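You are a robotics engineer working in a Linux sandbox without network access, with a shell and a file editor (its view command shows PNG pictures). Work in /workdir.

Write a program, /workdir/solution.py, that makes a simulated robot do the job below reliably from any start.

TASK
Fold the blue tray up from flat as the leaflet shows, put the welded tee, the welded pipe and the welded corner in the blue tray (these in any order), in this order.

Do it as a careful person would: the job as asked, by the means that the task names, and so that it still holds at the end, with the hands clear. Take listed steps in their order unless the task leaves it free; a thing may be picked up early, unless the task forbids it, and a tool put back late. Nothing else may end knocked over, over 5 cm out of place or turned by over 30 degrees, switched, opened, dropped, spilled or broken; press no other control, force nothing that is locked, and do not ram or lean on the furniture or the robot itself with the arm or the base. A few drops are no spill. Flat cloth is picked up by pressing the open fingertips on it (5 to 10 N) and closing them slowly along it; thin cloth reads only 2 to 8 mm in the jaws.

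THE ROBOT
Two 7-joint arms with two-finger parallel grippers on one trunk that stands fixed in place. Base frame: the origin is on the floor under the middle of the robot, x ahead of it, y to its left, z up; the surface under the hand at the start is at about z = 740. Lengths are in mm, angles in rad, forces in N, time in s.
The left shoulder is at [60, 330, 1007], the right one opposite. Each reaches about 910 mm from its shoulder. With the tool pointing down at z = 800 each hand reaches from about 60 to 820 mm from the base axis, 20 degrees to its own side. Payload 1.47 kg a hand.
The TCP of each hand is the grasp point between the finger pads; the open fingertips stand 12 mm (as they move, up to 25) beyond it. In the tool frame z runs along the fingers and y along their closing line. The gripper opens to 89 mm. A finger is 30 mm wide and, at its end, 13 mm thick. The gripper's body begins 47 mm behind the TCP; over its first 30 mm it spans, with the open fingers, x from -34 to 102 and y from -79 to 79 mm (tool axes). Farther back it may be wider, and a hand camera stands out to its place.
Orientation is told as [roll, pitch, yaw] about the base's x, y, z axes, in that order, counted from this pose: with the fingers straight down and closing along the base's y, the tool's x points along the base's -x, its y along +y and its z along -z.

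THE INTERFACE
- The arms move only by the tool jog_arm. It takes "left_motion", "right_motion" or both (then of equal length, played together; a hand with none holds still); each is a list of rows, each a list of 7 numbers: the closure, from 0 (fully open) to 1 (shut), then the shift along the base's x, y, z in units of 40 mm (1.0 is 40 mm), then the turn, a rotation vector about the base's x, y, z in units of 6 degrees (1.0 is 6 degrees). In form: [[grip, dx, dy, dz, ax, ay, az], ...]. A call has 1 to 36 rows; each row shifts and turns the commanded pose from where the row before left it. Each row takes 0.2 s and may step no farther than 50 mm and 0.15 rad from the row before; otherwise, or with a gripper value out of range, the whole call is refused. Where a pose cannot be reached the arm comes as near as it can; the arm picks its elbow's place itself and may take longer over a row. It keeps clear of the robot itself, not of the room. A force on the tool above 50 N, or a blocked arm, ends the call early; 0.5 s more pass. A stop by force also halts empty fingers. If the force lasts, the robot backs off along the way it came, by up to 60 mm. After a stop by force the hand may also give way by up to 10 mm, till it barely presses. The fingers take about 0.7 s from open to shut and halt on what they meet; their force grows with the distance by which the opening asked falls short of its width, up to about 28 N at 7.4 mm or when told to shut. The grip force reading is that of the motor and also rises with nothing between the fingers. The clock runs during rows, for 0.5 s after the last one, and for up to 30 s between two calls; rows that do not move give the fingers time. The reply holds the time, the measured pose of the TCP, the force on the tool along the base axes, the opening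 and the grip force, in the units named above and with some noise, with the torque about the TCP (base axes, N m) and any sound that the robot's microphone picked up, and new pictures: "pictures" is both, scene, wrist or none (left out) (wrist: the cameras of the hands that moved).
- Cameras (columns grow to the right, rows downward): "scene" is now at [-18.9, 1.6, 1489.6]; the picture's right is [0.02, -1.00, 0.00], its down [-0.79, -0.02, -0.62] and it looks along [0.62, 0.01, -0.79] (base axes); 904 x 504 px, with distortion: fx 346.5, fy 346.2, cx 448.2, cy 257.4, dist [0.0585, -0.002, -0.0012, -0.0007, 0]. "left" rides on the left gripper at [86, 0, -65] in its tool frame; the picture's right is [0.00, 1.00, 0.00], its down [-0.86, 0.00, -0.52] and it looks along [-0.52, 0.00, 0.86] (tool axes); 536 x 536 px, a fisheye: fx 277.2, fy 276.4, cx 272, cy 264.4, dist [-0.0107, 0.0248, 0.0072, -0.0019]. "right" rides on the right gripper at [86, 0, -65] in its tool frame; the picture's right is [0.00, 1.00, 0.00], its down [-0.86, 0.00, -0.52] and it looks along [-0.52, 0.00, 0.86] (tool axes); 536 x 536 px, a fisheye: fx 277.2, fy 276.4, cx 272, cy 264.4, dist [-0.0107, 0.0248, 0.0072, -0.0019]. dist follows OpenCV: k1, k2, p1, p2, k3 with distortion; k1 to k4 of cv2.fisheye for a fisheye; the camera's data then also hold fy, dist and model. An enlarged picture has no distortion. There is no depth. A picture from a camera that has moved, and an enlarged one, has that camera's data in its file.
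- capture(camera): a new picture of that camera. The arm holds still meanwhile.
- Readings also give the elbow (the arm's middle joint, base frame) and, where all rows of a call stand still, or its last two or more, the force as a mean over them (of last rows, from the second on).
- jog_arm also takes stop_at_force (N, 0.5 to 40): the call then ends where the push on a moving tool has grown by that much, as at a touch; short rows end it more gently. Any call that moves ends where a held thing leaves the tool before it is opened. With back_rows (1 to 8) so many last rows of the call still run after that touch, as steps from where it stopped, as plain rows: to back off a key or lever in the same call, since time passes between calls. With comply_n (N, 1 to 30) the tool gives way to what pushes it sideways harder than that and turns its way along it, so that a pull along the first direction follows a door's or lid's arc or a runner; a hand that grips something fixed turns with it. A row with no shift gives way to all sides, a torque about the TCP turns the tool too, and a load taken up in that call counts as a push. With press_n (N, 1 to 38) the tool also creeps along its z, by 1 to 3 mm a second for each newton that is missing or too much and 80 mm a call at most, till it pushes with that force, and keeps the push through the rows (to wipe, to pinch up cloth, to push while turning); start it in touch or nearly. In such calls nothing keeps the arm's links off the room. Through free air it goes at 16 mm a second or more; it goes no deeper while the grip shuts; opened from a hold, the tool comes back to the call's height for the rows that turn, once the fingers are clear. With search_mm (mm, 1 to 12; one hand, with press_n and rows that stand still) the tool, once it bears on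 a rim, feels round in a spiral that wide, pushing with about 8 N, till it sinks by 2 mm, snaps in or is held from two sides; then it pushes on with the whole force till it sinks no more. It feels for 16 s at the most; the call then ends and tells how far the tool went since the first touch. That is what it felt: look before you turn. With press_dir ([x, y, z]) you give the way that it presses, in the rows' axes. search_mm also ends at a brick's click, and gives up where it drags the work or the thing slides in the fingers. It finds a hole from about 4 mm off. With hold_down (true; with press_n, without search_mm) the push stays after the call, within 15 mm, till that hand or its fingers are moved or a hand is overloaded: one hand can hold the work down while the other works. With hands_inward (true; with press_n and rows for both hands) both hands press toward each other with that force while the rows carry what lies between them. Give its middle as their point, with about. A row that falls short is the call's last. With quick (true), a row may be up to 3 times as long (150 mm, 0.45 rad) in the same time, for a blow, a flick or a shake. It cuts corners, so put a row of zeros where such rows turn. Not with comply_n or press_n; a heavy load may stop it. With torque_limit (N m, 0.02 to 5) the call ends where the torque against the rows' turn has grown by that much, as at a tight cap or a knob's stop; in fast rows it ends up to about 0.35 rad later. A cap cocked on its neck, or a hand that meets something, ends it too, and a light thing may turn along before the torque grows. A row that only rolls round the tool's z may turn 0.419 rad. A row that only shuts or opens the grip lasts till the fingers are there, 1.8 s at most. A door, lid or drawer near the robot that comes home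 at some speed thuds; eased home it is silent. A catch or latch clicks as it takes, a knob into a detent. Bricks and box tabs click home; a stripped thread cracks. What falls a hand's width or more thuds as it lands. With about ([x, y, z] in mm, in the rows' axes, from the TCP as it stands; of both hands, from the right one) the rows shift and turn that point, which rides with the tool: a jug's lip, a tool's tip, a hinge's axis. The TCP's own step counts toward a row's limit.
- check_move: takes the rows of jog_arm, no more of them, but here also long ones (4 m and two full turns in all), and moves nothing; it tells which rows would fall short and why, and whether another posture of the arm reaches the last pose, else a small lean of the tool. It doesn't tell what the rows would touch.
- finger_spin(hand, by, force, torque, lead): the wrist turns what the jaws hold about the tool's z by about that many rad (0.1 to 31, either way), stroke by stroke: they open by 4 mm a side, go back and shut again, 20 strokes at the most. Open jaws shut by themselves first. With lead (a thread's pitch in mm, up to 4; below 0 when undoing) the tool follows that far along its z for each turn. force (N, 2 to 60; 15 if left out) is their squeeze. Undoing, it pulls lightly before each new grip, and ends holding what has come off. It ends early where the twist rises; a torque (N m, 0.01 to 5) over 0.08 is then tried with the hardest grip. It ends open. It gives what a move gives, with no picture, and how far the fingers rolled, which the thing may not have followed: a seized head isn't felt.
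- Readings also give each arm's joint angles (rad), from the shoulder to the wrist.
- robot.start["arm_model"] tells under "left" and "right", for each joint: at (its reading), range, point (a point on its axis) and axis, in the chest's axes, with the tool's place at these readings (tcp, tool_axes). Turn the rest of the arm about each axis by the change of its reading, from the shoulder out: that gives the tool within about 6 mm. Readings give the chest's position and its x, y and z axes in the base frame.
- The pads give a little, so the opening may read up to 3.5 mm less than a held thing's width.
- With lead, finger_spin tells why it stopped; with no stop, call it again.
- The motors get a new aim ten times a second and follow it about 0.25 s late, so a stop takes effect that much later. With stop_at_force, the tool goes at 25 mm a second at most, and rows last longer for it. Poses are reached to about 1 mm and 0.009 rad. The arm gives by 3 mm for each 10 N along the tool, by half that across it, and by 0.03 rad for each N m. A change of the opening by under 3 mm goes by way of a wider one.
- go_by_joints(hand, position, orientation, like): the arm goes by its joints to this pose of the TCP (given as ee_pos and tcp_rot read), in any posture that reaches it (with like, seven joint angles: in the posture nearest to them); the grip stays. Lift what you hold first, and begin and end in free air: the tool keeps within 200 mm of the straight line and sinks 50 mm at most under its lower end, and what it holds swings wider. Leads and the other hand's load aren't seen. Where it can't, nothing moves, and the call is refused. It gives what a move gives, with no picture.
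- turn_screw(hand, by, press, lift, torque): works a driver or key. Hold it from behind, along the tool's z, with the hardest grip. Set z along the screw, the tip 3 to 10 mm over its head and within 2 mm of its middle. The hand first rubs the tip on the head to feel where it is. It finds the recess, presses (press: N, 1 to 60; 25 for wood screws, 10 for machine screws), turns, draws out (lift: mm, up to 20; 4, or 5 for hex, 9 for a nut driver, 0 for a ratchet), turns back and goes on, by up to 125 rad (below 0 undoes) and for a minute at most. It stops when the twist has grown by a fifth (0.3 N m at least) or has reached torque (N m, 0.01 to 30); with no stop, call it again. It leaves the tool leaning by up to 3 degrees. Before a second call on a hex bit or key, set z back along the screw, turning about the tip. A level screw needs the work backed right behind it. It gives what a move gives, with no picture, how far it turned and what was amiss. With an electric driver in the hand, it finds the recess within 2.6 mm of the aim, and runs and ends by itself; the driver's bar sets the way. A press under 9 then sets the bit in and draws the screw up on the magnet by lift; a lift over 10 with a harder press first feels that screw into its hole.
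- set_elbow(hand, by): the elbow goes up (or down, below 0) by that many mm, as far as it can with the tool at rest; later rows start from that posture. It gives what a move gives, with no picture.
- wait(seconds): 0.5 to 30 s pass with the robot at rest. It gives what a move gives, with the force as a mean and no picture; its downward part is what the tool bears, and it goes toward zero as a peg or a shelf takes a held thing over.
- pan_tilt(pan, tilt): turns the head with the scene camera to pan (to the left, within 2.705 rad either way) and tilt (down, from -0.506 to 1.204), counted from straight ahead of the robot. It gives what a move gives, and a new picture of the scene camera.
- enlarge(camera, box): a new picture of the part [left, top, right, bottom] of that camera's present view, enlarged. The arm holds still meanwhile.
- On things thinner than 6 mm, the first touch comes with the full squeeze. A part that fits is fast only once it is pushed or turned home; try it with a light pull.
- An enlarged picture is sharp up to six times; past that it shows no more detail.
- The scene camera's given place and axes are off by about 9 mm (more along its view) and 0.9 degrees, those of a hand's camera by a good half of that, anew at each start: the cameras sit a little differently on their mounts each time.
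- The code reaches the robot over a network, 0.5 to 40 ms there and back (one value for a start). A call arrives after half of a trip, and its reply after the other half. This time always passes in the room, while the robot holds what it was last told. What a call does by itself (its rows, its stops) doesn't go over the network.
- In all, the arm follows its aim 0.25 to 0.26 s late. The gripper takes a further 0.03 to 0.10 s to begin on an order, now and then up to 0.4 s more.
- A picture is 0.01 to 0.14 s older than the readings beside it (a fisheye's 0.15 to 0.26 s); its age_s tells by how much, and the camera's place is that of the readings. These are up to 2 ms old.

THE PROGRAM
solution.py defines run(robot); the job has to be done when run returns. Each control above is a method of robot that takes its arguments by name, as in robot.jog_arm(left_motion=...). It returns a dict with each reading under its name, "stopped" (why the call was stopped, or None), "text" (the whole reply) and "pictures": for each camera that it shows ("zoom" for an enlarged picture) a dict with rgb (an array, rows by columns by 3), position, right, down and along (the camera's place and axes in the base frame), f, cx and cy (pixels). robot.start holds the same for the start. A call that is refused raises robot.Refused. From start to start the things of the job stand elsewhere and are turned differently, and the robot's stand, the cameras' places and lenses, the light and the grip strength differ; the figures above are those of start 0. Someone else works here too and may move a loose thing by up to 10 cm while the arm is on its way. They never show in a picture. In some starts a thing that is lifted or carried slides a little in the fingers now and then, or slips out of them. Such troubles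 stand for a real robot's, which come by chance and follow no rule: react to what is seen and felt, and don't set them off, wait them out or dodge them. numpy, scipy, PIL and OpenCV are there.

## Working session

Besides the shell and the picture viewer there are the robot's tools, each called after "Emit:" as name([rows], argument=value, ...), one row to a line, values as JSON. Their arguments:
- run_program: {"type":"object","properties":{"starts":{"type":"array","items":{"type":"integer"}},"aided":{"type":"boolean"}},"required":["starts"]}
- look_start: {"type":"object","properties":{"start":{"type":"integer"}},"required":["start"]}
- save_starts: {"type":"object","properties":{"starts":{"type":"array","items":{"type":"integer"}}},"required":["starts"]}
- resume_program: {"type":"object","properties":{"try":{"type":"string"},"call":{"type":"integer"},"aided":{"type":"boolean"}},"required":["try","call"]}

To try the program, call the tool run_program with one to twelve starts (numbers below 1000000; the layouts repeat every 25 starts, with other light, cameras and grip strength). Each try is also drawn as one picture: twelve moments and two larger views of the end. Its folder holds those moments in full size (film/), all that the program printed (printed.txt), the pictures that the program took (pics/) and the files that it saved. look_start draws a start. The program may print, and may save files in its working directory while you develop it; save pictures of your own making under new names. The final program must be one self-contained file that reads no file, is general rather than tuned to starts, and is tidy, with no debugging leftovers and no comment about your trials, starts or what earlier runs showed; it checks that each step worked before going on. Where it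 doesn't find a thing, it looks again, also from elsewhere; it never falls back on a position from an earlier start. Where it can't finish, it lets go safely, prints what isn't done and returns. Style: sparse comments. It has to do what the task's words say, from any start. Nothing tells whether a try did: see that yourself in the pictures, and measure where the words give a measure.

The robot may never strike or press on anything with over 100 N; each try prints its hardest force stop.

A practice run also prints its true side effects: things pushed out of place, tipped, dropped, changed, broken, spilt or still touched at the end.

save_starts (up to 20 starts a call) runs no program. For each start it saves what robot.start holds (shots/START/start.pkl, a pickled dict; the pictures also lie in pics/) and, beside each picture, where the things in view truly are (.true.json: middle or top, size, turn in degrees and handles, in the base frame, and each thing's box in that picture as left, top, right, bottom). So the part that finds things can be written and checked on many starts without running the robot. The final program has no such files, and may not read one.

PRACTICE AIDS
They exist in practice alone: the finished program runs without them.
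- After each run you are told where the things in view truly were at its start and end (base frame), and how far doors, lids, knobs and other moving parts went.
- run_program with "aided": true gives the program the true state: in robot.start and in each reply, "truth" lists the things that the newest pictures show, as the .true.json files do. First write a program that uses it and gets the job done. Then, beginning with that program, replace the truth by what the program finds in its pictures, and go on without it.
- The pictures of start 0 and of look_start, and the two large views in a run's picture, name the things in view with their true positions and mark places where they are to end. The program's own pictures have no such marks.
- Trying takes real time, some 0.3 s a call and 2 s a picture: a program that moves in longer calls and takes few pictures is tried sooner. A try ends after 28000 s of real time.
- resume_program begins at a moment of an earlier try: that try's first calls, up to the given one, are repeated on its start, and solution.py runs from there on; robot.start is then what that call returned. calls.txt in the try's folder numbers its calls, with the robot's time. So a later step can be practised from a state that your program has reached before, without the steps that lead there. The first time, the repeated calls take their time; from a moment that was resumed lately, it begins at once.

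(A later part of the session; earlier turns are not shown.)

Emit:
run_program(starts=[101,102,105,106,107,110,111,112,115,116,120,123])

```text
start 101: the program ran to its end; ended at 1226 s after 632 calls; force stops 5, the hardest at 52 N; side effects: none; picture: runs/098_start101/film.png
truly, at the start (base frame, mm): blue tray middle [490.0, -21.0, 741.0], turned 111.0 degrees; welded tee middle [536.0, 366.0, 758.0], turned -142.0 degrees; blue tray inside top [486.0, -22.0, 743.0], turned 111.0 degrees; welded pipe middle [636.0, -309.0, 760.0], turned 87.0 degrees; welded corner middle [560.0, -297.0, 758.0], turned 6.0 degrees; blue tray right inner wall middle [414.0, 174.0, 741.0], turned to 0.0 degrees (shut 90.0, open 0.0); blue tray right wall top middle [427.0, 142.0, 741.0], turned to 0.0 degrees (shut 90.0, open 0.0); blue tray right outer wall middle [439.0, 110.0, 741.0], turned to 0.0 degrees (shut 90.0, open 0.0); blue tray right front ear middle [531.0, 140.0, 741.0], turned to 0.0 degrees (shut 90.0, open 0.0); blue tray left back ear middle [448.0, -181.0, 741.0], turned to 0.0 degrees (shut 90.0, open 0.0); blue tray right back ear middle [351.0, 70.0, 741.0], turned to 0.0 degrees (shut 90.0, open 0.0); blue tray left wall top middle [553.0, -184.0, 741.0], turned to 0.0 degrees (shut 90.0, open 0.0); blue tray left outer wall middle [540.0, -151.0, 741.0], turned to 0.0 degrees (shut 90.0, open 0.0); blue tray left inner wall middle [565.0, -216.0, 741.0], turned to 0.0 degrees (shut 90.0, open 0.0); blue tray back wall middle [398.0, -56.0, 741.0], turned to 0.0 degrees (shut 90.0, open 0.0); blue tray front wall middle [581.0, 15.0, 741.0], turned to 0.0 degrees (shut 90.0, open 0.0)
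truly, at the end (base frame, mm): blue tray middle [449.0, 38.0, 741.0], turned 89.0 degrees; welded tee middle [451.0, 95.0, 761.0], turned -91.0 degrees; blue tray inside top [445.0, 38.0, 743.0], turned 89.0 degrees; welded pipe middle [450.0, 40.0, 763.0], turned 166.0 degrees; welded corner middle [449.0, -13.0, 761.0], turned 88.0 degrees; blue tray right wall top middle [452.0, 144.0, 805.0], turned to 77.4 degrees (shut 90.0, open 0.0); blue tray right outer wall middle [452.0, 147.0, 773.0], turned to 89.7 degrees (shut 90.0, open 0.0); blue tray right back ear middle [413.0, 144.0, 774.0], turned to 89.6 degrees (shut 90.0, open 0.0); blue tray right inner wall middle [452.0, 140.0, 775.0], turned to 101.8 degrees (shut 90.0, open 0.0); blue tray right front ear middle [490.0, 143.0, 773.0], turned to 89.6 degrees (shut 90.0, open 0.0); long apron middle [554.0, -801.0, 767.0], turned 0.0 degrees; blue tray left wall top middle [447.0, -67.0, 805.0], turned to 79.5 degrees (shut 90.0, open 0.0)
truly, parts that move: blue tray right inner wall turns from 90 (shut) to 0 (open) degrees: 0 at the start, 0 to 136.8 on the way, 101.8 at the end; blue tray right wall top turns from 90 (shut) to 0 (open) degrees: 0 at the start, 0 to 81.3 on the way, 77.4 at the end; blue tray right outer wall turns from 90 (shut) to 0 (open) degrees: 0 at the start, -0.2 to 90.5 on the way, 89.7 at the end; blue tray right front ear turns from 90 (shut) to 0 (open) degrees: 0 at the start, -6.2 to 148.4 on the way, 89.6 at the end; blue tray left back ear turns from 90 (shut) to 0 (open) degrees: 0 at the start, 0 to 157.1 on the way, 89.6 at the end; blue tray right back ear turns from 90 (shut) to 0 (open) degrees: 0 at the start, 0 to 150.7 on the way, 89.6 at the end; blue tray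 left wall top turns from 90 (shut) to 0 (open) degrees: 0 at the start, 0 to 80.6 on the way, 79.5 at the end; blue tray left outer wall turns from 90 (shut) to 0 (open) degrees: 0 at the start, -0.2 to 90.6 on the way, 89.6 at the end
   inside pipe/None(451 41 89) corner/None(450 -13 89) tee/0(452 98 -1)

start 102: the program ran to its end; ended at 1039 s after 520 calls; force stops 0; side effects: none; picture: runs/098_start102/film.png
truly, at the start (base frame, mm): blue tray middle [664.0, 165.0, 741.0], turned -86.0 degrees; welded tee middle [454.0, 110.0, 758.0], turned 80.0 degrees; blue tray inside top [668.0, 166.0, 743.0], turned -86.0 degrees; welded pipe middle [438.0, -338.0, 760.0], turned -121.0 degrees; welded corner middle [540.0, -497.0, 758.0], turned -152.0 degrees; blue tray front wall middle [566.0, 158.0, 741.0], turned to 0.0 degrees (shut 90.0, open 0.0); blue tray right front ear middle [578.0, 23.0, 741.0], turned to 0.0 degrees (shut 90.0, open 0.0); blue tray left front ear middle [557.0, 292.0, 741.0], turned to 0.0 degrees (shut 90.0, open 0.0); blue tray right outer wall middle [675.0, 26.0, 741.0], turned to 0.0 degrees (shut 90.0, open 0.0); blue tray right inner wall middle [680.0, -43.0, 741.0], turned to 0.0 degrees (shut 90.0, open 0.0); blue tray right wall top middle [677.0, -9.0, 741.0], turned to 0.0 degrees (shut 90.0, open 0.0); blue tray left outer wall middle [653.0, 305.0, 741.0], turned to 0.0 degrees (shut 90.0, open 0.0); blue tray left wall top middle [651.0, 340.0, 741.0], turned to 0.0 degrees (shut 90.0, open 0.0); blue tray back wall middle [762.0, 173.0, 741.0], turned to 0.0 degrees (shut 90.0, open 0.0); blue tray left inner wall middle [648.0, 374.0, 741.0], turned to 0.0 degrees (shut 90.0, open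 0.0); blue tray right back ear middle [771.0, 38.0, 741.0], turned to 0.0 degrees (shut 90.0, open 0.0)
truly, at the end (base frame, mm): blue tray middle [483.0, 38.0, 741.0], turned -89.0 degrees; welded tee middle [486.0, -21.0, 761.0], turned 91.0 degrees; blue tray inside top [487.0, 39.0, 743.0], turned -89.0 degrees; welded pipe middle [483.0, 36.0, 763.0], turned -24.0 degrees; welded corner middle [481.0, 92.0, 761.0], turned -179.0 degrees; blue tray left wall top middle [480.0, 144.0, 805.0], turned to 76.6 degrees (shut 90.0, open 0.0); blue tray left outer wall middle [480.0, 147.0, 773.0], turned to 89.7 degrees (shut 90.0, open 0.0); blue tray left front ear middle [442.0, 143.0, 774.0], turned to 89.6 degrees (shut 90.0, open 0.0); blue tray left inner wall middle [480.0, 140.0, 775.0], turned to 102.5 degrees (shut 90.0, open 0.0); blue tray left back ear middle [519.0, 144.0, 774.0], turned to 89.6 degrees (shut 90.0, open 0.0); blue tray right wall top middle [485.0, -67.0, 804.0], turned to 90.5 degrees (shut 90.0, open 0.0)
truly, parts that move: blue tray front wall turns from 90 (shut) to 0 (open) degrees: 0 at the start, 0 to 133.4 on the way, 86.3 at the end; blue tray right front ear turns from 90 (shut) to 0 (open) degrees: 0 at the start, -0.1 to 154.5 on the way, 89.5 at the end; blue tray left front ear turns from 90 (shut) to 0 (open) degrees: 0 at the start, -0.1 to 151.4 on the way, 89.6 at the end; blue tray right outer wall turns from 90 (shut) to 0 (open) degrees: 0 at the start, -0.2 to 90.5 on the way, 89.5 at the end; blue tray right inner wall turns from 90 (shut) to 0 (open) degrees: 0 at the start, 0 to 110.5 on the way, 88.8 at the end; blue tray right wall top turns from 90 (shut) to 0 (open) degrees: 0 at the start, -0.4 to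 91.4 on the way, 90.5 at the end; blue tray left outer wall turns from 90 (shut) to 0 (open) degrees: 0 at the start, -0.1 to 90.5 on the way, 89.7 at the end; blue tray left wall top turns from 90 (shut) to 0 (open) degrees: 0 at the start, -0.3 to 80.8 on the way, 76.6 at the end
   inside tee/0(487 -25 1) corner/None(482 92 181) pipe/None(484 33 229)

start 105: the program ran to its end; ended at 1110 s after 558 calls; force stops 0; side effects: none; picture: runs/098_start105/film.png
truly, at the start (base frame, mm): blue tray middle [489.0, -87.0, 741.0], turned 101.0 degrees; welded tee middle [577.0, 295.0, 758.0], turned 6.0 degrees; blue tray inside top [485.0, -88.0, 743.0], turned 101.0 degrees; welded pipe middle [373.0, -415.0, 760.0], turned -38.0 degrees; welded corner middle [615.0, -352.0, 758.0], turned -101.0 degrees; blue tray left back ear middle [421.0, -238.0, 741.0], turned to 0.0 degrees (shut 90.0, open 0.0); blue tray left wall top middle [523.0, -258.0, 741.0], turned to 0.0 degrees (shut 90.0, open 0.0); blue tray left inner wall middle [530.0, -292.0, 741.0], turned to 0.0 degrees (shut 90.0, open 0.0); blue tray left outer wall middle [516.0, -224.0, 741.0], turned to 0.0 degrees (shut 90.0, open 0.0); blue tray right back ear middle [367.0, 26.0, 741.0], turned to 0.0 degrees (shut 90.0, open 0.0); blue tray right outer wall middle [461.0, 50.0, 741.0], turned to 0.0 degrees (shut 90.0, open 0.0); blue tray right wall top middle [454.0, 84.0, 741.0], turned to 0.0 degrees (shut 90.0, open 0.0); blue tray right inner wall middle [447.0, 118.0, 741.0], turned to 0.0 degrees (shut 90.0, open 0.0); blue tray left front ear middle [610.0, -200.0, 741.0], turned to 0.0 degrees (shut 90.0, open 0.0); blue tray back wall middle [392.0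, -106.0, 741.0], turned to 0.0 degrees (shut 90.0, open 0.0); blue tray right front ear middle [557.0, 64.0, 741.0], turned to 0.0 degrees (shut 90.0, open 0.0)
truly, at the end (base frame, mm): blue tray middle [487.0, 43.0, 741.0], turned 90.0 degrees; welded tee middle [468.0, 102.0, 761.0], turned -90.0 degrees; blue tray inside top [483.0, 43.0, 743.0], turned 90.0 degrees; welded pipe middle [489.0, 41.0, 763.0], turned 55.0 degrees; welded corner middle [488.0, -15.0, 761.0], turned -90.0 degrees; blue tray right wall top middle [487.0, 148.0, 805.0], turned to 82.4 degrees (shut 90.0, open 0.0); blue tray right back ear middle [448.0, 148.0, 774.0], turned to 89.6 degrees (shut 90.0, open 0.0); blue tray right outer wall middle [487.0, 152.0, 773.0], turned to 89.6 degrees (shut 90.0, open 0.0); long apron middle [554.0, -751.0, 767.0], turned 0.0 degrees; blue tray right inner wall middle [487.0, 145.0, 774.0], turned to 96.9 degrees (shut 90.0, open 0.0); blue tray right front ear middle [525.0, 149.0, 773.0], turned to 89.6 degrees (shut 90.0, open 0.0); long apron middle [554.0, -797.0, 767.0], turned 0.0 degrees; blue tray left wall top middle [488.0, -62.0, 805.0], turned to 84.2 degrees (shut 90.0, open 0.0)
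truly, parts that move: blue tray left back ear turns from 90 (shut) to 0 (open) degrees: 0 at the start, -3.7 to 158.1 on the way, 89.6 at the end; blue tray left wall top turns from 90 (shut) to 0 (open) degrees: 0 at the start, -0.3 to 85.3 on the way, 84.2 at the end; blue tray left inner wall turns from 90 (shut) to 0 (open) degrees: 0 at the start, 0 to 135.2 on the way, 95.2 at the end; blue tray left outer wall turns from 90 (shut) to 0 (open) degrees: 0 at the start, -0.1 to 90.5 on the way, 89.6 at the end; blue tray right back ear turns from 90 (shut) to 0 (open) degrees: 0 at the start, -3.7 to 151.7 on the way, 89.6 at the end; blue tray right outer wall turns from 90 (shut) to 0 (open) degrees: 0 at the start, -0.1 to 90.5 on the way, 89.6 at the end; blue tray right wall top turns from 90 (shut) to 0 (open) degrees: 0 at the start, -0.2 to 86.4 on the way, 82.4 at the end; blue tray right inner wall turns from 90 (shut) to 0 (open) degrees: 0 at the start, 0 to 129.7 on the way, 96.9 at the end
   inside corner/None(491 -16 272) tee/0(470 105 0) pipe/None(491 42 212)

start 106: the program ran to its end; ended at 964 s after 476 calls; force stops 0; side effects: none; picture: runs/098_start106/film.png
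truly, at the start (base frame, mm): blue tray middle [556.0, 55.0, 741.0], turned -80.0 degrees; welded tee middle [615.0, 411.0, 758.0], turned -3.0 degrees; blue tray inside top [559.0, 56.0, 743.0], turned -80.0 degrees; welded pipe middle [709.0, -259.0, 760.0], turned -1.0 degrees; welded corner middle [825.0, -221.0, 758.0], turned 88.0 degrees; blue tray right front ear middle [483.0, -94.0, 741.0], turned to 0.0 degrees (shut 90.0, open 0.0); blue tray right inner wall middle [591.0, -151.0, 741.0], turned to 0.0 degrees (shut 90.0, open 0.0); blue tray left front ear middle [437.0, 171.0, 741.0], turned to 0.0 degrees (shut 90.0, open 0.0); blue tray right wall top middle [585.0, -117.0, 741.0], turned to 0.0 degrees (shut 90.0, open 0.0); blue tray right outer wall middle [579.0, -83.0, 741.0], turned to 0.0 degrees (shut 90.0, open 0.0); blue tray left wall top middle [526.0, 227.0, 741.0], turned to 0.0 degrees (shut 90.0, open 0.0); blue tray left outer wall middle [532.0, 193.0, 741.0], turned to 0.0 degrees (shut 90.0, open 0.0); blue tray left inner wall middle [520.0, 261.0, 741.0], turned to 0.0 degrees (shut 90.0, open 0.0); blue tray front wall middle [459.0, 38.0, 741.0], turned to 0.0 degrees (shut 90.0, open 0.0); blue tray left back ear middle [628.0, 205.0, 741.0], turned to 0.0 degrees (shut 90.0, open 0.0); blue tray right back ear middle [674.0, -61.0, 741.0], turned to 0.0 degrees (shut 90.0, open 0.0)
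truly, at the end (base frame, mm): blue tray middle [498.0, 41.0, 741.0], turned -91.0 degrees; welded tee middle [500.0, 100.0, 761.0], turned -91.0 degrees; blue tray inside top [502.0, 41.0, 743.0], turned -91.0 degrees; welded pipe middle [498.0, 38.0, 763.0], turned 74.0 degrees; welded corner middle [498.0, -13.0, 761.0], turned -1.0 degrees; blue tray left wall top middle [499.0, 147.0, 805.0], turned to 79.0 degrees (shut 90.0, open 0.0); blue tray left front ear middle [459.0, 147.0, 774.0], turned to 89.6 degrees (shut 90.0, open 0.0); blue tray left outer wall middle [499.0, 150.0, 773.0], turned to 89.6 degrees (shut 90.0, open 0.0); blue tray left inner wall middle [499.0, 143.0, 775.0], turned to 100.2 degrees (shut 90.0, open 0.0); long apron middle [654.0, -701.0, 767.0], turned 0.0 degrees; blue tray left back ear middle [537.0, 146.0, 774.0], turned to 89.6 degrees (shut 90.0, open 0.0); long apron middle [654.0, -747.0, 767.0], turned 0.0 degrees; blue tray right wall top middle [496.0, -64.0, 805.0], turned to 84.2 degrees (shut 90.0, open 0.0)
truly, parts that move: blue tray right front ear turns from 90 (shut) to 0 (open) degrees: 0 at the start, -1.3 to 153.2 on the way, 89.5 at the end; blue tray right inner wall turns from 90 (shut) to 0 (open) degrees: 0 at the start, 0 to 130.7 on the way, 95.1 at the end; blue tray left front ear turns from 90 (shut) to 0 (open) degrees: 0 at the start, -1.3 to 153.3 on the way, 89.6 at the end; blue tray right wall top turns from 90 (shut) to 0 (open) degrees: 0 at the start, -0.2 to 85.4 on the way, 84.2 at the end; blue tray right outer wall turns from 90 (shut) to 0 (open) degrees: 0 at the start, -0.1 to 90.6 on the way, 89.5 at the end; blue tray left wall top turns from 90 (shut) to 0 (open) degrees: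 0 at the start, -0.1 to 82.5 on the way, 79 at the end; blue tray left outer wall turns from 90 (shut) to 0 (open) degrees: 0 at the start, -0.1 to 90.5 on the way, 89.6 at the end; blue tray left inner wall turns from 90 (shut) to 0 (open) degrees: 0 at the start, 0 to 131.9 on the way, 100.2 at the end
   inside corner/None(500 -14 359) pipe/None(499 39 115) tee/0(500 102 -1)

start 107: the program ran to its end; ended at 1027 s after 524 calls; force stops 0; side effects: none; picture: runs/098_start107/film.png
truly, at the start (base frame, mm): blue tray middle [565.0, 71.0, 741.0], turned -92.0 degrees; welded tee middle [566.0, 444.0, 758.0], turned -146.0 degrees; blue tray inside top [569.0, 71.0, 743.0], turned -92.0 degrees; welded pipe middle [515.0, -297.0, 760.0], turned 98.0 degrees; welded corner middle [431.0, -246.0, 758.0], turned -140.0 degrees; blue tray right front ear middle [463.0, -60.0, 741.0], turned to 0.0 degrees (shut 90.0, open 0.0); blue tray right inner wall middle [556.0, -138.0, 741.0], turned to 0.0 degrees (shut 90.0, open 0.0); blue tray right wall top middle [558.0, -104.0, 741.0], turned to 0.0 degrees (shut 90.0, open 0.0); blue tray right outer wall middle [559.0, -69.0, 741.0], turned to 0.0 degrees (shut 90.0, open 0.0); blue tray left front ear middle [474.0, 210.0, 741.0], turned to 0.0 degrees (shut 90.0, open 0.0); blue tray front wall middle [467.0, 75.0, 741.0], turned to 0.0 degrees (shut 90.0, open 0.0); blue tray right back ear middle [656.0, -68.0, 741.0], turned to 0.0 degrees (shut 90.0, open 0.0); blue tray left outer wall middle [571.0, 211.0, 741.0], turned to 0.0 degrees (shut 90.0, open 0.0); blue tray left wall top middle [572.0, 246.0, 741.0], turned to 0.0 degrees (shut 90.0, open 0.0); blue tray left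 inner wall middle [573.0, 280.0, 741.0], turned to 0.0 degrees (shut 90.0, open 0.0); blue tray back wall middle [663.0, 67.0, 741.0], turned to 0.0 degrees (shut 90.0, open 0.0)
truly, at the end (base frame, mm): blue tray middle [490.0, 31.0, 741.0], turned -89.0 degrees; welded tee middle [490.0, 87.0, 761.0], turned -89.0 degrees; blue tray inside top [494.0, 31.0, 743.0], turned -89.0 degrees; welded pipe middle [491.0, 28.0, 763.0], turned -173.0 degrees; welded corner middle [493.0, -26.0, 761.0], turned -89.0 degrees; long apron middle [554.0, -701.0, 767.0], turned 0.0 degrees; blue tray left wall top middle [488.0, 136.0, 805.0], turned to 75.8 degrees (shut 90.0, open 0.0); long apron middle [554.0, -747.0, 767.0], turned 0.0 degrees; blue tray left outer wall middle [488.0, 140.0, 773.0], turned to 89.7 degrees (shut 90.0, open 0.0); blue tray left front ear middle [450.0, 136.0, 773.0], turned to 89.6 degrees (shut 90.0, open 0.0); blue tray left inner wall middle [488.0, 132.0, 775.0], turned to 103.3 degrees (shut 90.0, open 0.0); blue tray left back ear middle [528.0, 137.0, 774.0], turned to 89.6 degrees (shut 90.0, open 0.0); long rib middle [554.0, -793.0, 767.0], turned 0.0 degrees; blue tray right wall top middle [492.0, -74.0, 805.0], turned to 81.7 degrees (shut 90.0, open 0.0); blue tray right front ear middle [453.0, -75.0, 773.0], turned to 89.6 degrees (shut 90.0, open 0.0); blue tray right outer wall middle [492.0, -77.0, 773.0], turned to 89.6 degrees (shut 90.0, open 0.0)
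truly, parts that move: blue tray right front ear turns from 90 (shut) to 0 (open) degrees: 0 at the start, -4 to 158 on the way, 89.6 at the end; blue tray right inner wall turns from 90 (shut) to 0 (open) degrees: 0 at the start, 0 to 133 on the way, 97.6 at the end; blue tray right wall top turns from 90 (shut) to 0 (open) degrees: 0 at the start, -0.2 to 82.8 on the way, 81.7 at the end; blue tray right outer wall turns from 90 (shut) to 0 (open) degrees: 0 at the start, -0.1 to 90.5 on the way, 89.6 at the end; blue tray left front ear turns from 90 (shut) to 0 (open) degrees: 0 at the start, -4 to 158 on the way, 89.6 at the end; blue tray front wall turns from 90 (shut) to 0 (open) degrees: 0 at the start, 0 to 137.6 on the way, 87.1 at the end; blue tray right back ear turns from 90 (shut) to 0 (open) degrees: 0 at the start, -2.5 to 150.9 on the way, 89.5 at the end; blue tray left outer wall turns from 90 (shut) to 0 (open) degrees: 0 at the start, -0.1 to 90.5 on the way, 89.7 at the end
   inside tee/0(490 85 1) pipe/None(491 25 160) corner/None(494 -32 273)

start 110: the program ran to its end; ended at 1031 s after 531 calls; force stops 0; side effects: none; picture: runs/098_start110/film.png
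truly, at the start (base frame, mm): blue tray middle [578.0, 138.0, 741.0], turned -104.0 degrees; welded tee middle [519.0, 382.0, 758.0], turned -28.0 degrees; blue tray inside top [582.0, 137.0, 743.0], turned -104.0 degrees; welded pipe middle [634.0, -128.0, 760.0], turned -81.0 degrees; welded corner middle [664.0, -218.0, 758.0], turned -113.0 degrees; blue tray right inner wall middle [526.0, -65.0, 741.0], turned to 0.0 degrees (shut 90.0, open 0.0); blue tray right wall top middle [534.0, -31.0, 741.0], turned to 0.0 degrees (shut 90.0, open 0.0); blue tray right front ear middle [451.0, 32.0, 741.0], turned to 0.0 degrees (shut 90.0, open 0.0); blue tray right outer wall middle [543.0, 2.0, 741.0], turned to 0.0 degrees (shut 90.0, open 0.0); blue tray left front ear middle [518.0, 293.0, 741.0], turned to 0.0 degrees (shut 90.0, open 0.0); blue tray left wall top middle [622.0, 307.0, 741.0], turned to 0.0 degrees (shut 90.0, open 0.0); blue tray left outer wall middle [613.0, 274.0, 741.0], turned to 0.0 degrees (shut 90.0, open 0.0); blue tray left inner wall middle [630.0, 340.0, 741.0], turned to 0.0 degrees (shut 90.0, open 0.0); blue tray right back ear middle [638.0, -17.0, 741.0], turned to 0.0 degrees (shut 90.0, open 0.0); blue tray front wall middle [483.0, 163.0, 741.0], turned to 0.0 degrees (shut 90.0, open 0.0); blue tray left back ear middle [705.0, 244.0, 741.0], turned to 0.0 degrees (shut 90.0, open 0.0)
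truly, at the end (base frame, mm): blue tray middle [472.0, 29.0, 741.0], turned -85.0 degrees; welded tee middle [467.0, 88.0, 761.0], turned -85.0 degrees; blue tray inside top [476.0, 29.0, 743.0], turned -85.0 degrees; welded pipe middle [475.0, 29.0, 763.0], turned -1.0 degrees; welded corner middle [477.0, -27.0, 761.0], turned -175.0 degrees; blue tray left wall top middle [462.0, 134.0, 805.0], turned to 79.0 degrees (shut 90.0, open 0.0); blue tray left outer wall middle [462.0, 137.0, 773.0], turned to 89.6 degrees (shut 90.0, open 0.0); blue tray left back ear middle [502.0, 137.0, 774.0], turned to 89.6 degrees (shut 90.0, open 0.0); blue tray left front ear middle [423.0, 130.0, 774.0], turned to 89.6 degrees (shut 90.0, open 0.0); blue tray left inner wall middle [463.0, 130.0, 775.0], turned to 100.3 degrees (shut 90.0, open 0.0); long apron middle [604.0, -751.0, 767.0], turned 0.0 degrees; blue tray right wall top middle [481.0, -76.0, 805.0], turned to 86.8 degrees (shut 90.0, open 0.0); long apron middle [604.0, -797.0, 767.0], turned 0.0 degrees; blue tray right front ear middle [442.0, -79.0, 774.0], turned to 89.5 degrees (shut 90.0, open 0.0); blue tray right outer wall middle [481.0, -79.0, 773.0], turned to 89.5 degrees (shut 90.0, open 0.0)
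truly, parts that move: blue tray right inner wall turns from 90 (shut) to 0 (open) degrees: 0 at the start, -0.1 to 136.6 on the way, 92.5 at the end; blue tray right wall top turns from 90 (shut) to 0 (open) degrees: 0 at the start, -0.4 to 87.8 on the way, 86.8 at the end; blue tray right front ear turns from 90 (shut) to 0 (open) degrees: 0 at the start, -1.7 to 151.8 on the way, 89.5 at the end; blue tray right outer wall turns from 90 (shut) to 0 (open) degrees: 0 at the start, -0.1 to 90.7 on the way, 89.5 at the end; blue tray left front ear turns from 90 (shut) to 0 (open) degrees: 0 at the start, -1.7 to 152.8 on the way, 89.6 at the end; blue tray left wall top turns from 90 (shut) to 0 (open) degrees: 0 at the start, -0.4 to 88.7 on the way, 79 at the end; blue tray left outer wall turns from 90 (shut) to 0 (open) degrees: 0 at the start, -0.1 to 90.5 on the way, 89.6 at the end; blue tray left inner wall turns from 90 (shut) to 0 (open) degrees: 0 at the start, 0 to 115.3 on the way, 100.3 at the end
   inside corner/None(480 -33 185) pipe/None(478 25 190) tee/0(468 86 7)

start 111: the program ran to its end; ended at 1054 s after 537 calls; force stops 0; side effects: none; picture: runs/098_start111/film.png
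truly, at the start (base frame, mm): blue tray middle [574.0, 167.0, 741.0], turned 61.0 degrees; welded tee middle [449.0, 365.0, 758.0], turned 39.0 degrees; blue tray inside top [571.0, 169.0, 743.0], turned 61.0 degrees; welded pipe middle [635.0, -192.0, 760.0], turned -94.0 degrees; welded corner middle [433.0, -64.0, 758.0], turned 144.0 degrees; blue tray right back ear middle [555.0, 332.0, 741.0], turned to 0.0 degrees (shut 90.0, open 0.0); blue tray left inner wall middle [474.0, -16.0, 741.0], turned to 0.0 degrees (shut 90.0, open 0.0); blue tray back wall middle [488.0, 214.0, 741.0], turned to 0.0 degrees (shut 90.0, open 0.0); blue tray left wall top middle [490.0, 14.0, 741.0], turned to 0.0 degrees (shut 90.0, open 0.0); blue tray right outer wall middle [642.0, 290.0, 741.0], turned to 0.0 degrees (shut 90.0, open 0.0); blue tray left outer wall middle [507.0, 44.0, 741.0], turned to 0.0 degrees (shut 90.0, open 0.0); blue tray right wall top middle [659.0, 320.0, 741.0], turned to 0.0 degrees (shut 90.0, open 0.0); blue tray left front ear middle [594.0, 2.0, 741.0], turned to 0.0 degrees (shut 90.0, open 0.0); blue tray right inner wall middle [675.0, 351.0, 741.0], turned to 0.0 degrees (shut 90.0, open 0.0); blue tray left back ear middle [425.0, 96.0, 741.0], turned to 0.0 degrees (shut 90.0, open 0.0); blue tray right front ear middle [724.0, 239.0, 741.0], turned to 0.0 degrees (shut 90.0, open 0.0)
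truly, at the end (base frame, mm): blue tray middle [494.0, 43.0, 741.0], turned 88.0 degrees; welded tee middle [500.0, 101.0, 761.0], turned -2.0 degrees; blue tray inside top [490.0, 43.0, 743.0], turned 88.0 degrees; welded pipe middle [497.0, 45.0, 763.0], turned 165.0 degrees; welded corner middle [494.0, -16.0, 761.0], turned 177.0 degrees; long apron middle [604.0, -651.0, 767.0], turned 0.0 degrees; long apron middle [604.0, -697.0, 767.0], turned 0.0 degrees; blue tray right wall top middle [498.0, 148.0, 805.0], turned to 81.5 degrees (shut 90.0, open 0.0); blue tray right back ear middle [459.0, 150.0, 774.0], turned to 89.6 degrees (shut 90.0, open 0.0); blue tray right outer wall middle [498.0, 152.0, 773.0], turned to 89.6 degrees (shut 90.0, open 0.0); blue tray right inner wall middle [498.0, 144.0, 774.0], turned to 97.8 degrees (shut 90.0, open 0.0); blue tray right front ear middle [536.0, 147.0, 773.0], turned to 89.6 degrees (shut 90.0, open 0.0); long rib middle [604.0, -743.0, 767.0], turned 0.0 degrees; long rib middle [604.0, -789.0, 767.0], turned 0.0 degrees; blue tray left wall top middle [490.0, -62.0, 805.0], turned to 81.9 degrees (shut 90.0, open 0.0)
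truly, parts that move: blue tray right back ear turns from 90 (shut) to 0 (open) degrees: 0 at the start, -1.2 to 151.5 on the way, 89.6 at the end; blue tray left inner wall turns from 90 (shut) to 0 (open) degrees: 0 at the start, 0 to 138.6 on the way, 97.4 at the end; blue tray back wall turns from 90 (shut) to 0 (open) degrees: 0 at the start, 0 to 135.3 on the way, 86.2 at the end; blue tray left wall top turns from 90 (shut) to 0 (open) degrees: 0 at the start, -0.1 to 81.9 on the way, 81.9 at the end; blue tray right outer wall turns from 90 (shut) to 0 (open) degrees: 0 at the start, -0.1 to 90.5 on the way, 89.6 at the end; blue tray left outer wall turns from 90 (shut) to 0 (open) degrees: 0 at the start, -0.1 to 90.5 on the way, 89.6 at the end; blue tray right wall top turns from 90 (shut) to 0 (open) degrees: 0 at the start, -0.1 to 85.4 on the way, 81.5 at the end; blue tray left front ear turns from 90 (shut) to 0 (open) degrees: 0 at the start, -8.4 to 155.6 on the way, 89.6 at the end
   inside pipe/None(501 44 4) tee/0(503 101 88) corner/None(498 -19 177)

start 112: the program ran to its end; ended at 981 s after 489 calls; force stops 0; side effects: none; picture: runs/098_start112/film.png
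truly, at the start (base frame, mm): blue tray middle [613.0, 148.0, 741.0], turned 64.0 degrees; welded tee middle [519.0, 385.0, 758.0], turned 59.0 degrees; blue tray inside top [609.0, 150.0, 743.0], turned 64.0 degrees; welded pipe middle [718.0, -161.0, 760.0], turned 89.0 degrees; welded corner middle [701.0, -236.0, 758.0], turned -177.0 degrees; long apron middle [654.0, -651.0, 767.0], turned 0.0 degrees; long apron middle [654.0, -697.0, 767.0], turned 0.0 degrees; long rib middle [654.0, -743.0, 767.0], turned 0.0 degrees; long rib middle [654.0, -789.0, 767.0], turned 0.0 degrees; blue tray back wall middle [524.0, 191.0, 741.0], turned to 0.0 degrees (shut 90.0, open 0.0); blue tray left back ear middle [467.0, 69.0, 741.0], turned to 0.0 degrees (shut 90.0, open 0.0); blue tray right back ear middle [584.0, 312.0, 741.0], turned to 0.0 degrees (shut 90.0, open 0.0); blue tray left outer wall middle [552.0, 22.0, 741.0], turned to 0.0 degrees (shut 90.0, open 0.0); blue tray right outer wall middle [673.0, 274.0, 741.0], turned to 0.0 degrees (shut 90.0, open 0.0); blue tray left wall top middle [537.0, -9.0, 741.0], turned to 0.0 degrees (shut 90.0, open 0.0); blue tray right wall top middle [689.0, 306.0, 741.0], turned to 0.0 degrees (shut 90.0, open 0.0)
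truly, at the end (base frame, mm): blue tray middle [500.0, 35.0, 741.0], turned 91.0 degrees; welded tee middle [501.0, 90.0, 761.0], turned 91.0 degrees; blue tray inside top [496.0, 35.0, 743.0], turned 91.0 degrees; welded pipe middle [500.0, 37.0, 763.0], turned 0.0 degrees; welded corner middle [500.0, -21.0, 761.0], turned -179.0 degrees; long apron middle [654.0, -651.0, 767.0], turned 0.0 degrees; blue tray right wall top middle [499.0, 141.0, 805.0], turned to 75.5 degrees (shut 90.0, open 0.0); blue tray right back ear middle [459.0, 140.0, 774.0], turned to 89.6 degrees (shut 90.0, open 0.0); blue tray right outer wall middle [498.0, 144.0, 773.0], turned to 89.7 degrees (shut 90.0, open 0.0); long apron middle [654.0, -697.0, 767.0], turned 0.0 degrees; blue tray right inner wall middle [499.0, 137.0, 775.0], turned to 103.7 degrees (shut 90.0, open 0.0); blue tray right front ear middle [538.0, 141.0, 774.0], turned to 89.6 degrees (shut 90.0, open 0.0); long rib middle [654.0, -743.0, 767.0], turned 0.0 degrees; blue tray left wall top middle [501.0, -70.0, 805.0], turned to 85.4 degrees (shut 90.0, open 0.0)
truly, parts that move: blue tray back wall turns from 90 (shut) to 0 (open) degrees: 0 at the start, -0.9 to 136.2 on the way, 84.9 at the end; blue tray left back ear turns from 90 (shut) to 0 (open) degrees: 0 at the start, -2.2 to 156.1 on the way, 89.5 at the end; blue tray right back ear turns from 90 (shut) to 0 (open) degrees: 0 at the start, -2.2 to 153 on the way, 89.6 at the end; blue tray left outer wall turns from 90 (shut) to 0 (open) degrees: 0 at the start, -0.1 to 91 on the way, 89.5 at the end; blue tray right outer wall turns from 90 (shut) to 0 (open) degrees: 0 at the start, -0.1 to 90.4 on the way, 89.7 at the end; blue tray left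 wall top turns from 90 (shut) to 0 (open) degrees: 0 at the start, -0.3 to 86.4 on the way, 85.4 at the end; blue tray right wall top turns from 90 (shut) to 0 (open) degrees: 0 at the start, -0.3 to 79.7 on the way, 75.5 at the end; blue tray right inner wall turns from 90 (shut) to 0 (open) degrees: 0 at the start, -0.1 to 131.2 on the way, 103.7 at the end
   inside pipe/None(500 36 -48) corner/None(501 -23 183) tee/0(501 90 181)

start 115: the program ran to its end; ended at 1268 s after 643 calls; force stops 0; side effects: none; picture: runs/098_start115/film.png
truly, at the start (base frame, mm): blue tray middle [590.0, -187.0, 741.0], turned 102.0 degrees; welded tee middle [384.0, 48.0, 758.0], turned -132.0 degrees; blue tray inside top [586.0, -188.0, 743.0], turned 102.0 degrees; welded pipe middle [408.0, -351.0, 760.0], turned 26.0 degrees; welded corner middle [523.0, -476.0, 758.0], turned -57.0 degrees; blue tray right inner wall middle [547.0, 18.0, 741.0], turned to 0.0 degrees (shut 90.0, open 0.0); blue tray right wall top middle [554.0, -16.0, 741.0], turned to 0.0 degrees (shut 90.0, open 0.0); blue tray right outer wall middle [561.0, -50.0, 741.0], turned to 0.0 degrees (shut 90.0, open 0.0); blue tray right back ear middle [468.0, -75.0, 741.0], turned to 0.0 degrees (shut 90.0, open 0.0); blue tray right front ear middle [657.0, -35.0, 741.0], turned to 0.0 degrees (shut 90.0, open 0.0); blue tray left back ear middle [523.0, -339.0, 741.0], turned to 0.0 degrees (shut 90.0, open 0.0); blue tray back wall middle [494.0, -207.0, 741.0], turned to 0.0 degrees (shut 90.0, open 0.0); blue tray left inner wall middle [633.0, -392.0, 741.0], turned to 0.0 degrees (shut 90.0, open 0.0); blue tray front wall middle [686.0, -167.0, 741.0], turned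 to 0.0 degrees (shut 90.0, open 0.0); blue tray left wall top middle [626.0, -358.0, 741.0], turned to 0.0 degrees (shut 90.0, open 0.0); blue tray left outer wall middle [619.0, -324.0, 741.0], turned to 0.0 degrees (shut 90.0, open 0.0)
truly, at the end (base frame, mm): blue tray middle [451.0, 34.0, 741.0], turned 91.0 degrees; welded tee middle [450.0, 90.0, 761.0], turned -89.0 degrees; blue tray inside top [447.0, 34.0, 743.0], turned 91.0 degrees; welded pipe middle [453.0, 32.0, 763.0], turned 129.0 degrees; welded corner middle [455.0, -22.0, 761.0], turned -89.0 degrees; blue tray right wall top middle [449.0, 139.0, 805.0], turned to 82.0 degrees (shut 90.0, open 0.0); blue tray right outer wall middle [449.0, 143.0, 773.0], turned to 89.6 degrees (shut 90.0, open 0.0); blue tray right back ear middle [410.0, 139.0, 774.0], turned to 89.5 degrees (shut 90.0, open 0.0); blue tray right front ear middle [489.0, 140.0, 774.0], turned to 89.5 degrees (shut 90.0, open 0.0); blue tray right inner wall middle [449.0, 136.0, 774.0], turned to 97.3 degrees (shut 90.0, open 0.0); blue tray left wall top middle [452.0, -71.0, 805.0], turned to 84.0 degrees (shut 90.0, open 0.0); blue tray left outer wall middle [452.0, -74.0, 773.0], turned to 89.5 degrees (shut 90.0, open 0.0)
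truly, parts that move: blue tray right inner wall turns from 90 (shut) to 0 (open) degrees: 0 at the start, 0 to 109.2 on the way, 97.3 at the end; blue tray right wall top turns from 90 (shut) to 0 (open) degrees: 0 at the start, -0.4 to 86.4 on the way, 82 at the end; blue tray right outer wall turns from 90 (shut) to 0 (open) degrees: 0 at the start, -0.1 to 90.4 on the way, 89.6 at the end; blue tray right back ear turns from 90 (shut) to 0 (open) degrees: 0 at the start, -0.1 to 152.7 on the way, 89.5 at the end; blue tray right front ear turns from 90 (shut) to 0 (open) degrees: 0 at the start, -3.2 to 152.4 on the way, 89.5 at the end; blue tray left back ear turns from 90 (shut) to 0 (open) degrees: 0 at the start, 0 to 157.5 on the way, 89.5 at the end; blue tray back wall turns from 90 (shut) to 0 (open) degrees: 0 at the start, 0 to 131.7 on the way, 85 at the end; blue tray left inner wall turns from 90 (shut) to 0 (open) degrees: 0 at the start, 0 to 134 on the way, 95.3 at the end
   inside tee/0(449 87 181) corner/None(456 -25 -89) pipe/None(453 29 167)

start 116: the program ran to its end; ended at 1087 s after 536 calls; force stops 0; side effects: none; picture: runs/098_start116/film.png
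truly, at the start (base frame, mm): blue tray middle [570.0, -62.0, 741.0], turned -134.0 degrees; welded tee middle [437.0, 175.0, 758.0], turned 156.0 degrees; blue tray inside top [573.0, -65.0, 743.0], turned -134.0 degrees; welded pipe middle [495.0, -392.0, 760.0], turned -12.0 degrees; welded corner middle [631.0, -335.0, 758.0], turned -109.0 degrees; blue tray front wall middle [500.0, 6.0, 741.0], turned to 0.0 degrees (shut 90.0, open 0.0); blue tray left front ear middle [595.0, 102.0, 741.0], turned to 0.0 degrees (shut 90.0, open 0.0); blue tray right front ear middle [407.0, -91.0, 741.0], turned to 0.0 degrees (shut 90.0, open 0.0); blue tray left outer wall middle [668.0, 38.0, 741.0], turned to 0.0 degrees (shut 90.0, open 0.0); blue tray right outer wall middle [472.0, -162.0, 741.0], turned to 0.0 degrees (shut 90.0, open 0.0); blue tray left wall top middle [692.0, 63.0, 741.0], turned to 0.0 degrees (shut 90.0, open 0.0); blue tray right inner wall middle [424.0, -212.0, 741.0], turned to 0.0 degrees (shut 90.0, open 0.0); blue tray right wall top middle [448.0, -187.0, 741.0], turned to 0.0 degrees (shut 90.0, open 0.0); blue tray left inner wall middle [716.0, 88.0, 741.0], turned to 0.0 degrees (shut 90.0, open 0.0); blue tray back wall middle [640.0, -131.0, 741.0], turned to 0.0 degrees (shut 90.0, open 0.0); blue tray right back ear middle [545.0, -226.0, 741.0], turned to 0.0 degrees (shut 90.0, open 0.0)
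truly, at the end (base frame, mm): blue tray middle [474.0, 51.0, 741.0], turned -89.0 degrees; welded tee middle [474.0, 106.0, 761.0], turned 91.0 degrees; blue tray inside top [478.0, 51.0, 743.0], turned -89.0 degrees; welded pipe middle [475.0, 52.0, 763.0], turned -83.0 degrees; welded corner middle [475.0, -4.0, 761.0], turned -179.0 degrees; blue tray left wall top middle [473.0, 156.0, 805.0], turned to 83.8 degrees (shut 90.0, open 0.0); long apron middle [604.0, -701.0, 767.0], turned 0.0 degrees; blue tray left outer wall middle [473.0, 160.0, 773.0], turned to 89.6 degrees (shut 90.0, open 0.0); blue tray left front ear middle [434.0, 156.0, 774.0], turned to 89.5 degrees (shut 90.0, open 0.0); blue tray left inner wall middle [473.0, 152.0, 774.0], turned to 95.5 degrees (shut 90.0, open 0.0); blue tray left back ear middle [511.0, 157.0, 773.0], turned to 89.6 degrees (shut 90.0, open 0.0); long apron middle [604.0, -747.0, 767.0], turned 0.0 degrees; long rib middle [604.0, -793.0, 767.0], turned 0.0 degrees
truly, parts that move: blue tray front wall turns from 90 (shut) to 0 (open) degrees: 0 at the start, -1.3 to 136.5 on the way, 85.4 at the end; blue tray left front ear turns from 90 (shut) to 0 (open) degrees: 0 at the start, -2.5 to 153.1 on the way, 89.5 at the end; blue tray right front ear turns from 90 (shut) to 0 (open) degrees: 0 at the start, -2.5 to 154.1 on the way, 89.5 at the end; blue tray left outer wall turns from 90 (shut) to 0 (open) degrees: 0 at the start, -0.1 to 90.5 on the way, 89.6 at the end; blue tray right outer wall turns from 90 (shut) to 0 (open) degrees: 0 at the start, -0.1 to 90.4 on the way, 89.5 at the end; blue tray left wall top turns from 90 (shut) to 0 (open) degrees: 0 at the start, -0.4 to 87.8 on the way, 83.8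 at the end; blue tray right inner wall turns from 90 (shut) to 0 (open) degrees: 0 at the start, 0 to 129.1 on the way, 93.9 at the end; blue tray right wall top turns from 90 (shut) to 0 (open) degrees: 0 at the start, -0.5 to 86.6 on the way, 85.5 at the end
   inside corner/None(477 -3 181) tee/0(475 109 0) pipe/None(477 53 49)

start 120: the program ran to its end; ended at 917 s after 465 calls; force stops 0; side effects: none; picture: runs/098_start120/film.png
truly, at the start (base frame, mm): blue tray middle [546.0, -150.0, 741.0], turned 66.0 degrees; welded tee middle [499.0, 212.0, 758.0], turned 131.0 degrees; blue tray inside top [543.0, -148.0, 743.0], turned 66.0 degrees; welded pipe middle [448.0, -465.0, 760.0], turned 59.0 degrees; welded corner middle [760.0, -407.0, 758.0], turned -121.0 degrees; blue tray right back ear middle [513.0, 13.0, 741.0], turned to 0.0 degrees (shut 90.0, open 0.0); blue tray back wall middle [457.0, -110.0, 741.0], turned to 0.0 degrees (shut 90.0, open 0.0); blue tray right outer wall middle [603.0, -22.0, 741.0], turned to 0.0 degrees (shut 90.0, open 0.0); blue tray right wall top middle [618.0, 10.0, 741.0], turned to 0.0 degrees (shut 90.0, open 0.0); blue tray right inner wall middle [631.0, 41.0, 741.0], turned to 0.0 degrees (shut 90.0, open 0.0); blue tray left inner wall middle [462.0, -341.0, 741.0], turned to 0.0 degrees (shut 90.0, open 0.0); blue tray left wall top middle [475.0, -310.0, 741.0], turned to 0.0 degrees (shut 90.0, open 0.0); blue tray left outer wall middle [490.0, -278.0, 741.0], turned to 0.0 degrees (shut 90.0, open 0.0); blue tray left front ear middle [580.0, -312.0, 741.0], turned to 0.0 degrees (shut 90.0, open 0.0); blue tray left back ear middle [403.0, -234.0, 741.0], turned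 to 0.0 degrees (shut 90.0, open 0.0); blue tray right front ear middle [690.0, -66.0, 741.0], turned to 0.0 degrees (shut 90.0, open 0.0)
truly, at the end (base frame, mm): blue tray middle [490.0, 44.0, 741.0], turned 92.0 degrees; welded tee middle [491.0, 104.0, 761.0], turned 92.0 degrees; blue tray inside top [486.0, 44.0, 743.0], turned 92.0 degrees; welded pipe middle [492.0, 41.0, 763.0], turned 173.0 degrees; welded corner middle [494.0, -13.0, 761.0], turned -88.0 degrees; blue tray right wall top middle [487.0, 150.0, 805.0], turned to 78.9 degrees (shut 90.0, open 0.0); blue tray right outer wall middle [487.0, 153.0, 773.0], turned to 89.6 degrees (shut 90.0, open 0.0); blue tray right back ear middle [447.0, 148.0, 775.0], turned to 89.5 degrees (shut 90.0, open 0.0); blue tray right inner wall middle [487.0, 146.0, 775.0], turned to 100.3 degrees (shut 90.0, open 0.0); blue tray right front ear middle [527.0, 151.0, 775.0], turned to 89.5 degrees (shut 90.0, open 0.0); long apron middle [604.0, -801.0, 767.0], turned 0.0 degrees; blue tray left wall top middle [493.0, -61.0, 805.0], turned to 82.6 degrees (shut 90.0, open 0.0)
truly, parts that move: blue tray right back ear turns from 90 (shut) to 0 (open) degrees: 0 at the start, -1.1 to 153.7 on the way, 89.5 at the end; blue tray back wall turns from 90 (shut) to 0 (open) degrees: 0 at the start, 0 to 135.2 on the way, 84.3 at the end; blue tray right outer wall turns from 90 (shut) to 0 (open) degrees: 0 at the start, -0.1 to 90.4 on the way, 89.6 at the end; blue tray right wall top turns from 90 (shut) to 0 (open) degrees: 0 at the start, -0.6 to 81.1 on the way, 78.9 at the end; blue tray right inner wall turns from 90 (shut) to 0 (open) degrees: 0 at the start, -0.1 to 119.2 on the way, 100.3 at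 the end; blue tray left inner wall turns from 90 (shut) to 0 (open) degrees: 0 at the start, 0 to 121 on the way, 96.7 at the end; blue tray left wall top turns from 90 (shut) to 0 (open) degrees: 0 at the start, -0.8 to 83.7 on the way, 82.6 at the end; blue tray left outer wall turns from 90 (shut) to 0 (open) degrees: 0 at the start, -0.1 to 90.8 on the way, 89.6 at the end
   inside corner/None(498 -19 274) tee/0(492 102 182) pipe/None(495 38 256)

start 123: the program ran to its end; ended at 1008 s after 517 calls; force stops 0; side effects: none; picture: runs/098_start123/film.png
truly, at the start (base frame, mm): blue tray middle [602.0, 44.0, 741.0], turned -122.0 degrees; welded tee middle [503.0, 324.0, 758.0], turned 70.0 degrees; blue tray inside top [606.0, 42.0, 743.0], turned -122.0 degrees; welded pipe middle [770.0, -210.0, 760.0], turned 68.0 degrees; welded corner middle [608.0, -288.0, 758.0], turned 113.0 degrees; blue tray front wall middle [519.0, 97.0, 741.0], turned to 0.0 degrees (shut 90.0, open 0.0); blue tray left front ear middle [592.0, 210.0, 741.0], turned to 0.0 degrees (shut 90.0, open 0.0); long apron middle [604.0, -701.0, 767.0], turned 0.0 degrees; blue tray right front ear middle [448.0, -18.0, 741.0], turned to 0.0 degrees (shut 90.0, open 0.0); long apron middle [604.0, -747.0, 767.0], turned 0.0 degrees; long rib middle [604.0, -793.0, 767.0], turned 0.0 degrees; blue tray left outer wall middle [677.0, 163.0, 741.0], turned to 0.0 degrees (shut 90.0, open 0.0); blue tray left wall top middle [695.0, 192.0, 741.0], turned to 0.0 degrees (shut 90.0, open 0.0); long rib middle [604.0, -839.0, 767.0], turned 0.0 degrees; blue tray right outer wall middle [528.0, -74.0, 741.0], turned to 0.0 degrees (shut 90.0, open 0.0);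 blue tray left inner wall middle [713.0, 221.0, 741.0], turned to 0.0 degrees (shut 90.0, open 0.0)
truly, at the end (base frame, mm): blue tray middle [493.0, 37.0, 741.0], turned -89.0 degrees; welded tee middle [494.0, 92.0, 761.0], turned 91.0 degrees; blue tray inside top [497.0, 37.0, 743.0], turned -89.0 degrees; welded pipe middle [493.0, 35.0, 763.0], turned 138.0 degrees; welded corner middle [496.0, -23.0, 761.0], turned -179.0 degrees; long apron middle [604.0, -701.0, 767.0], turned 0.0 degrees; blue tray left wall top middle [491.0, 142.0, 805.0], turned to 77.5 degrees (shut 90.0, open 0.0); blue tray left outer wall middle [491.0, 145.0, 773.0], turned to 89.7 degrees (shut 90.0, open 0.0); blue tray left front ear middle [453.0, 141.0, 773.0], turned to 89.6 degrees (shut 90.0, open 0.0); blue tray left inner wall middle [491.0, 138.0, 775.0], turned to 101.7 degrees (shut 90.0, open 0.0); blue tray left back ear middle [529.0, 143.0, 773.0], turned to 89.6 degrees (shut 90.0, open 0.0); long apron middle [604.0, -747.0, 767.0], turned 0.0 degrees; long rib middle [604.0, -793.0, 767.0], turned 0.0 degrees; blue tray right wall top middle [494.0, -68.0, 805.0], turned to 84.0 degrees (shut 90.0, open 0.0)
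truly, parts that move: blue tray front wall turns from 90 (shut) to 0 (open) degrees: 0 at the start, -0.3 to 136.2 on the way, 87.4 at the end; blue tray left front ear turns from 90 (shut) to 0 (open) degrees: 0 at the start, -2.2 to 153.2 on the way, 89.6 at the end; blue tray right front ear turns from 90 (shut) to 0 (open) degrees: 0 at the start, -2.2 to 149.9 on the way, 89.6 at the end; blue tray left outer wall turns from 90 (shut) to 0 (open) degrees: 0 at the start, -0.1 to 90.5 on the way, 89.7 at the end; blue tray left wall top turns from 90 (shut) to 0 (open) degrees: 0 at the start, -0.4 to 80.2 on the way, 77.5 at the end; blue tray right outer wall turns from 90 (shut) to 0 (open) degrees: 0 at the start, -0.1 to 90.5 on the way, 89.6 at the end; blue tray left inner wall turns from 90 (shut) to 0 (open) degrees: 0 at the start, 0 to 132.8 on the way, 101.7 at the end; blue tray right inner wall turns from 90 (shut) to 0 (open) degrees: 0 at the start, 0 to 127.8 on the way, 95.3 at the end
   inside pipe/None(495 33 268) corner/None(498 -27 182) tee/0(495 91 182)
```

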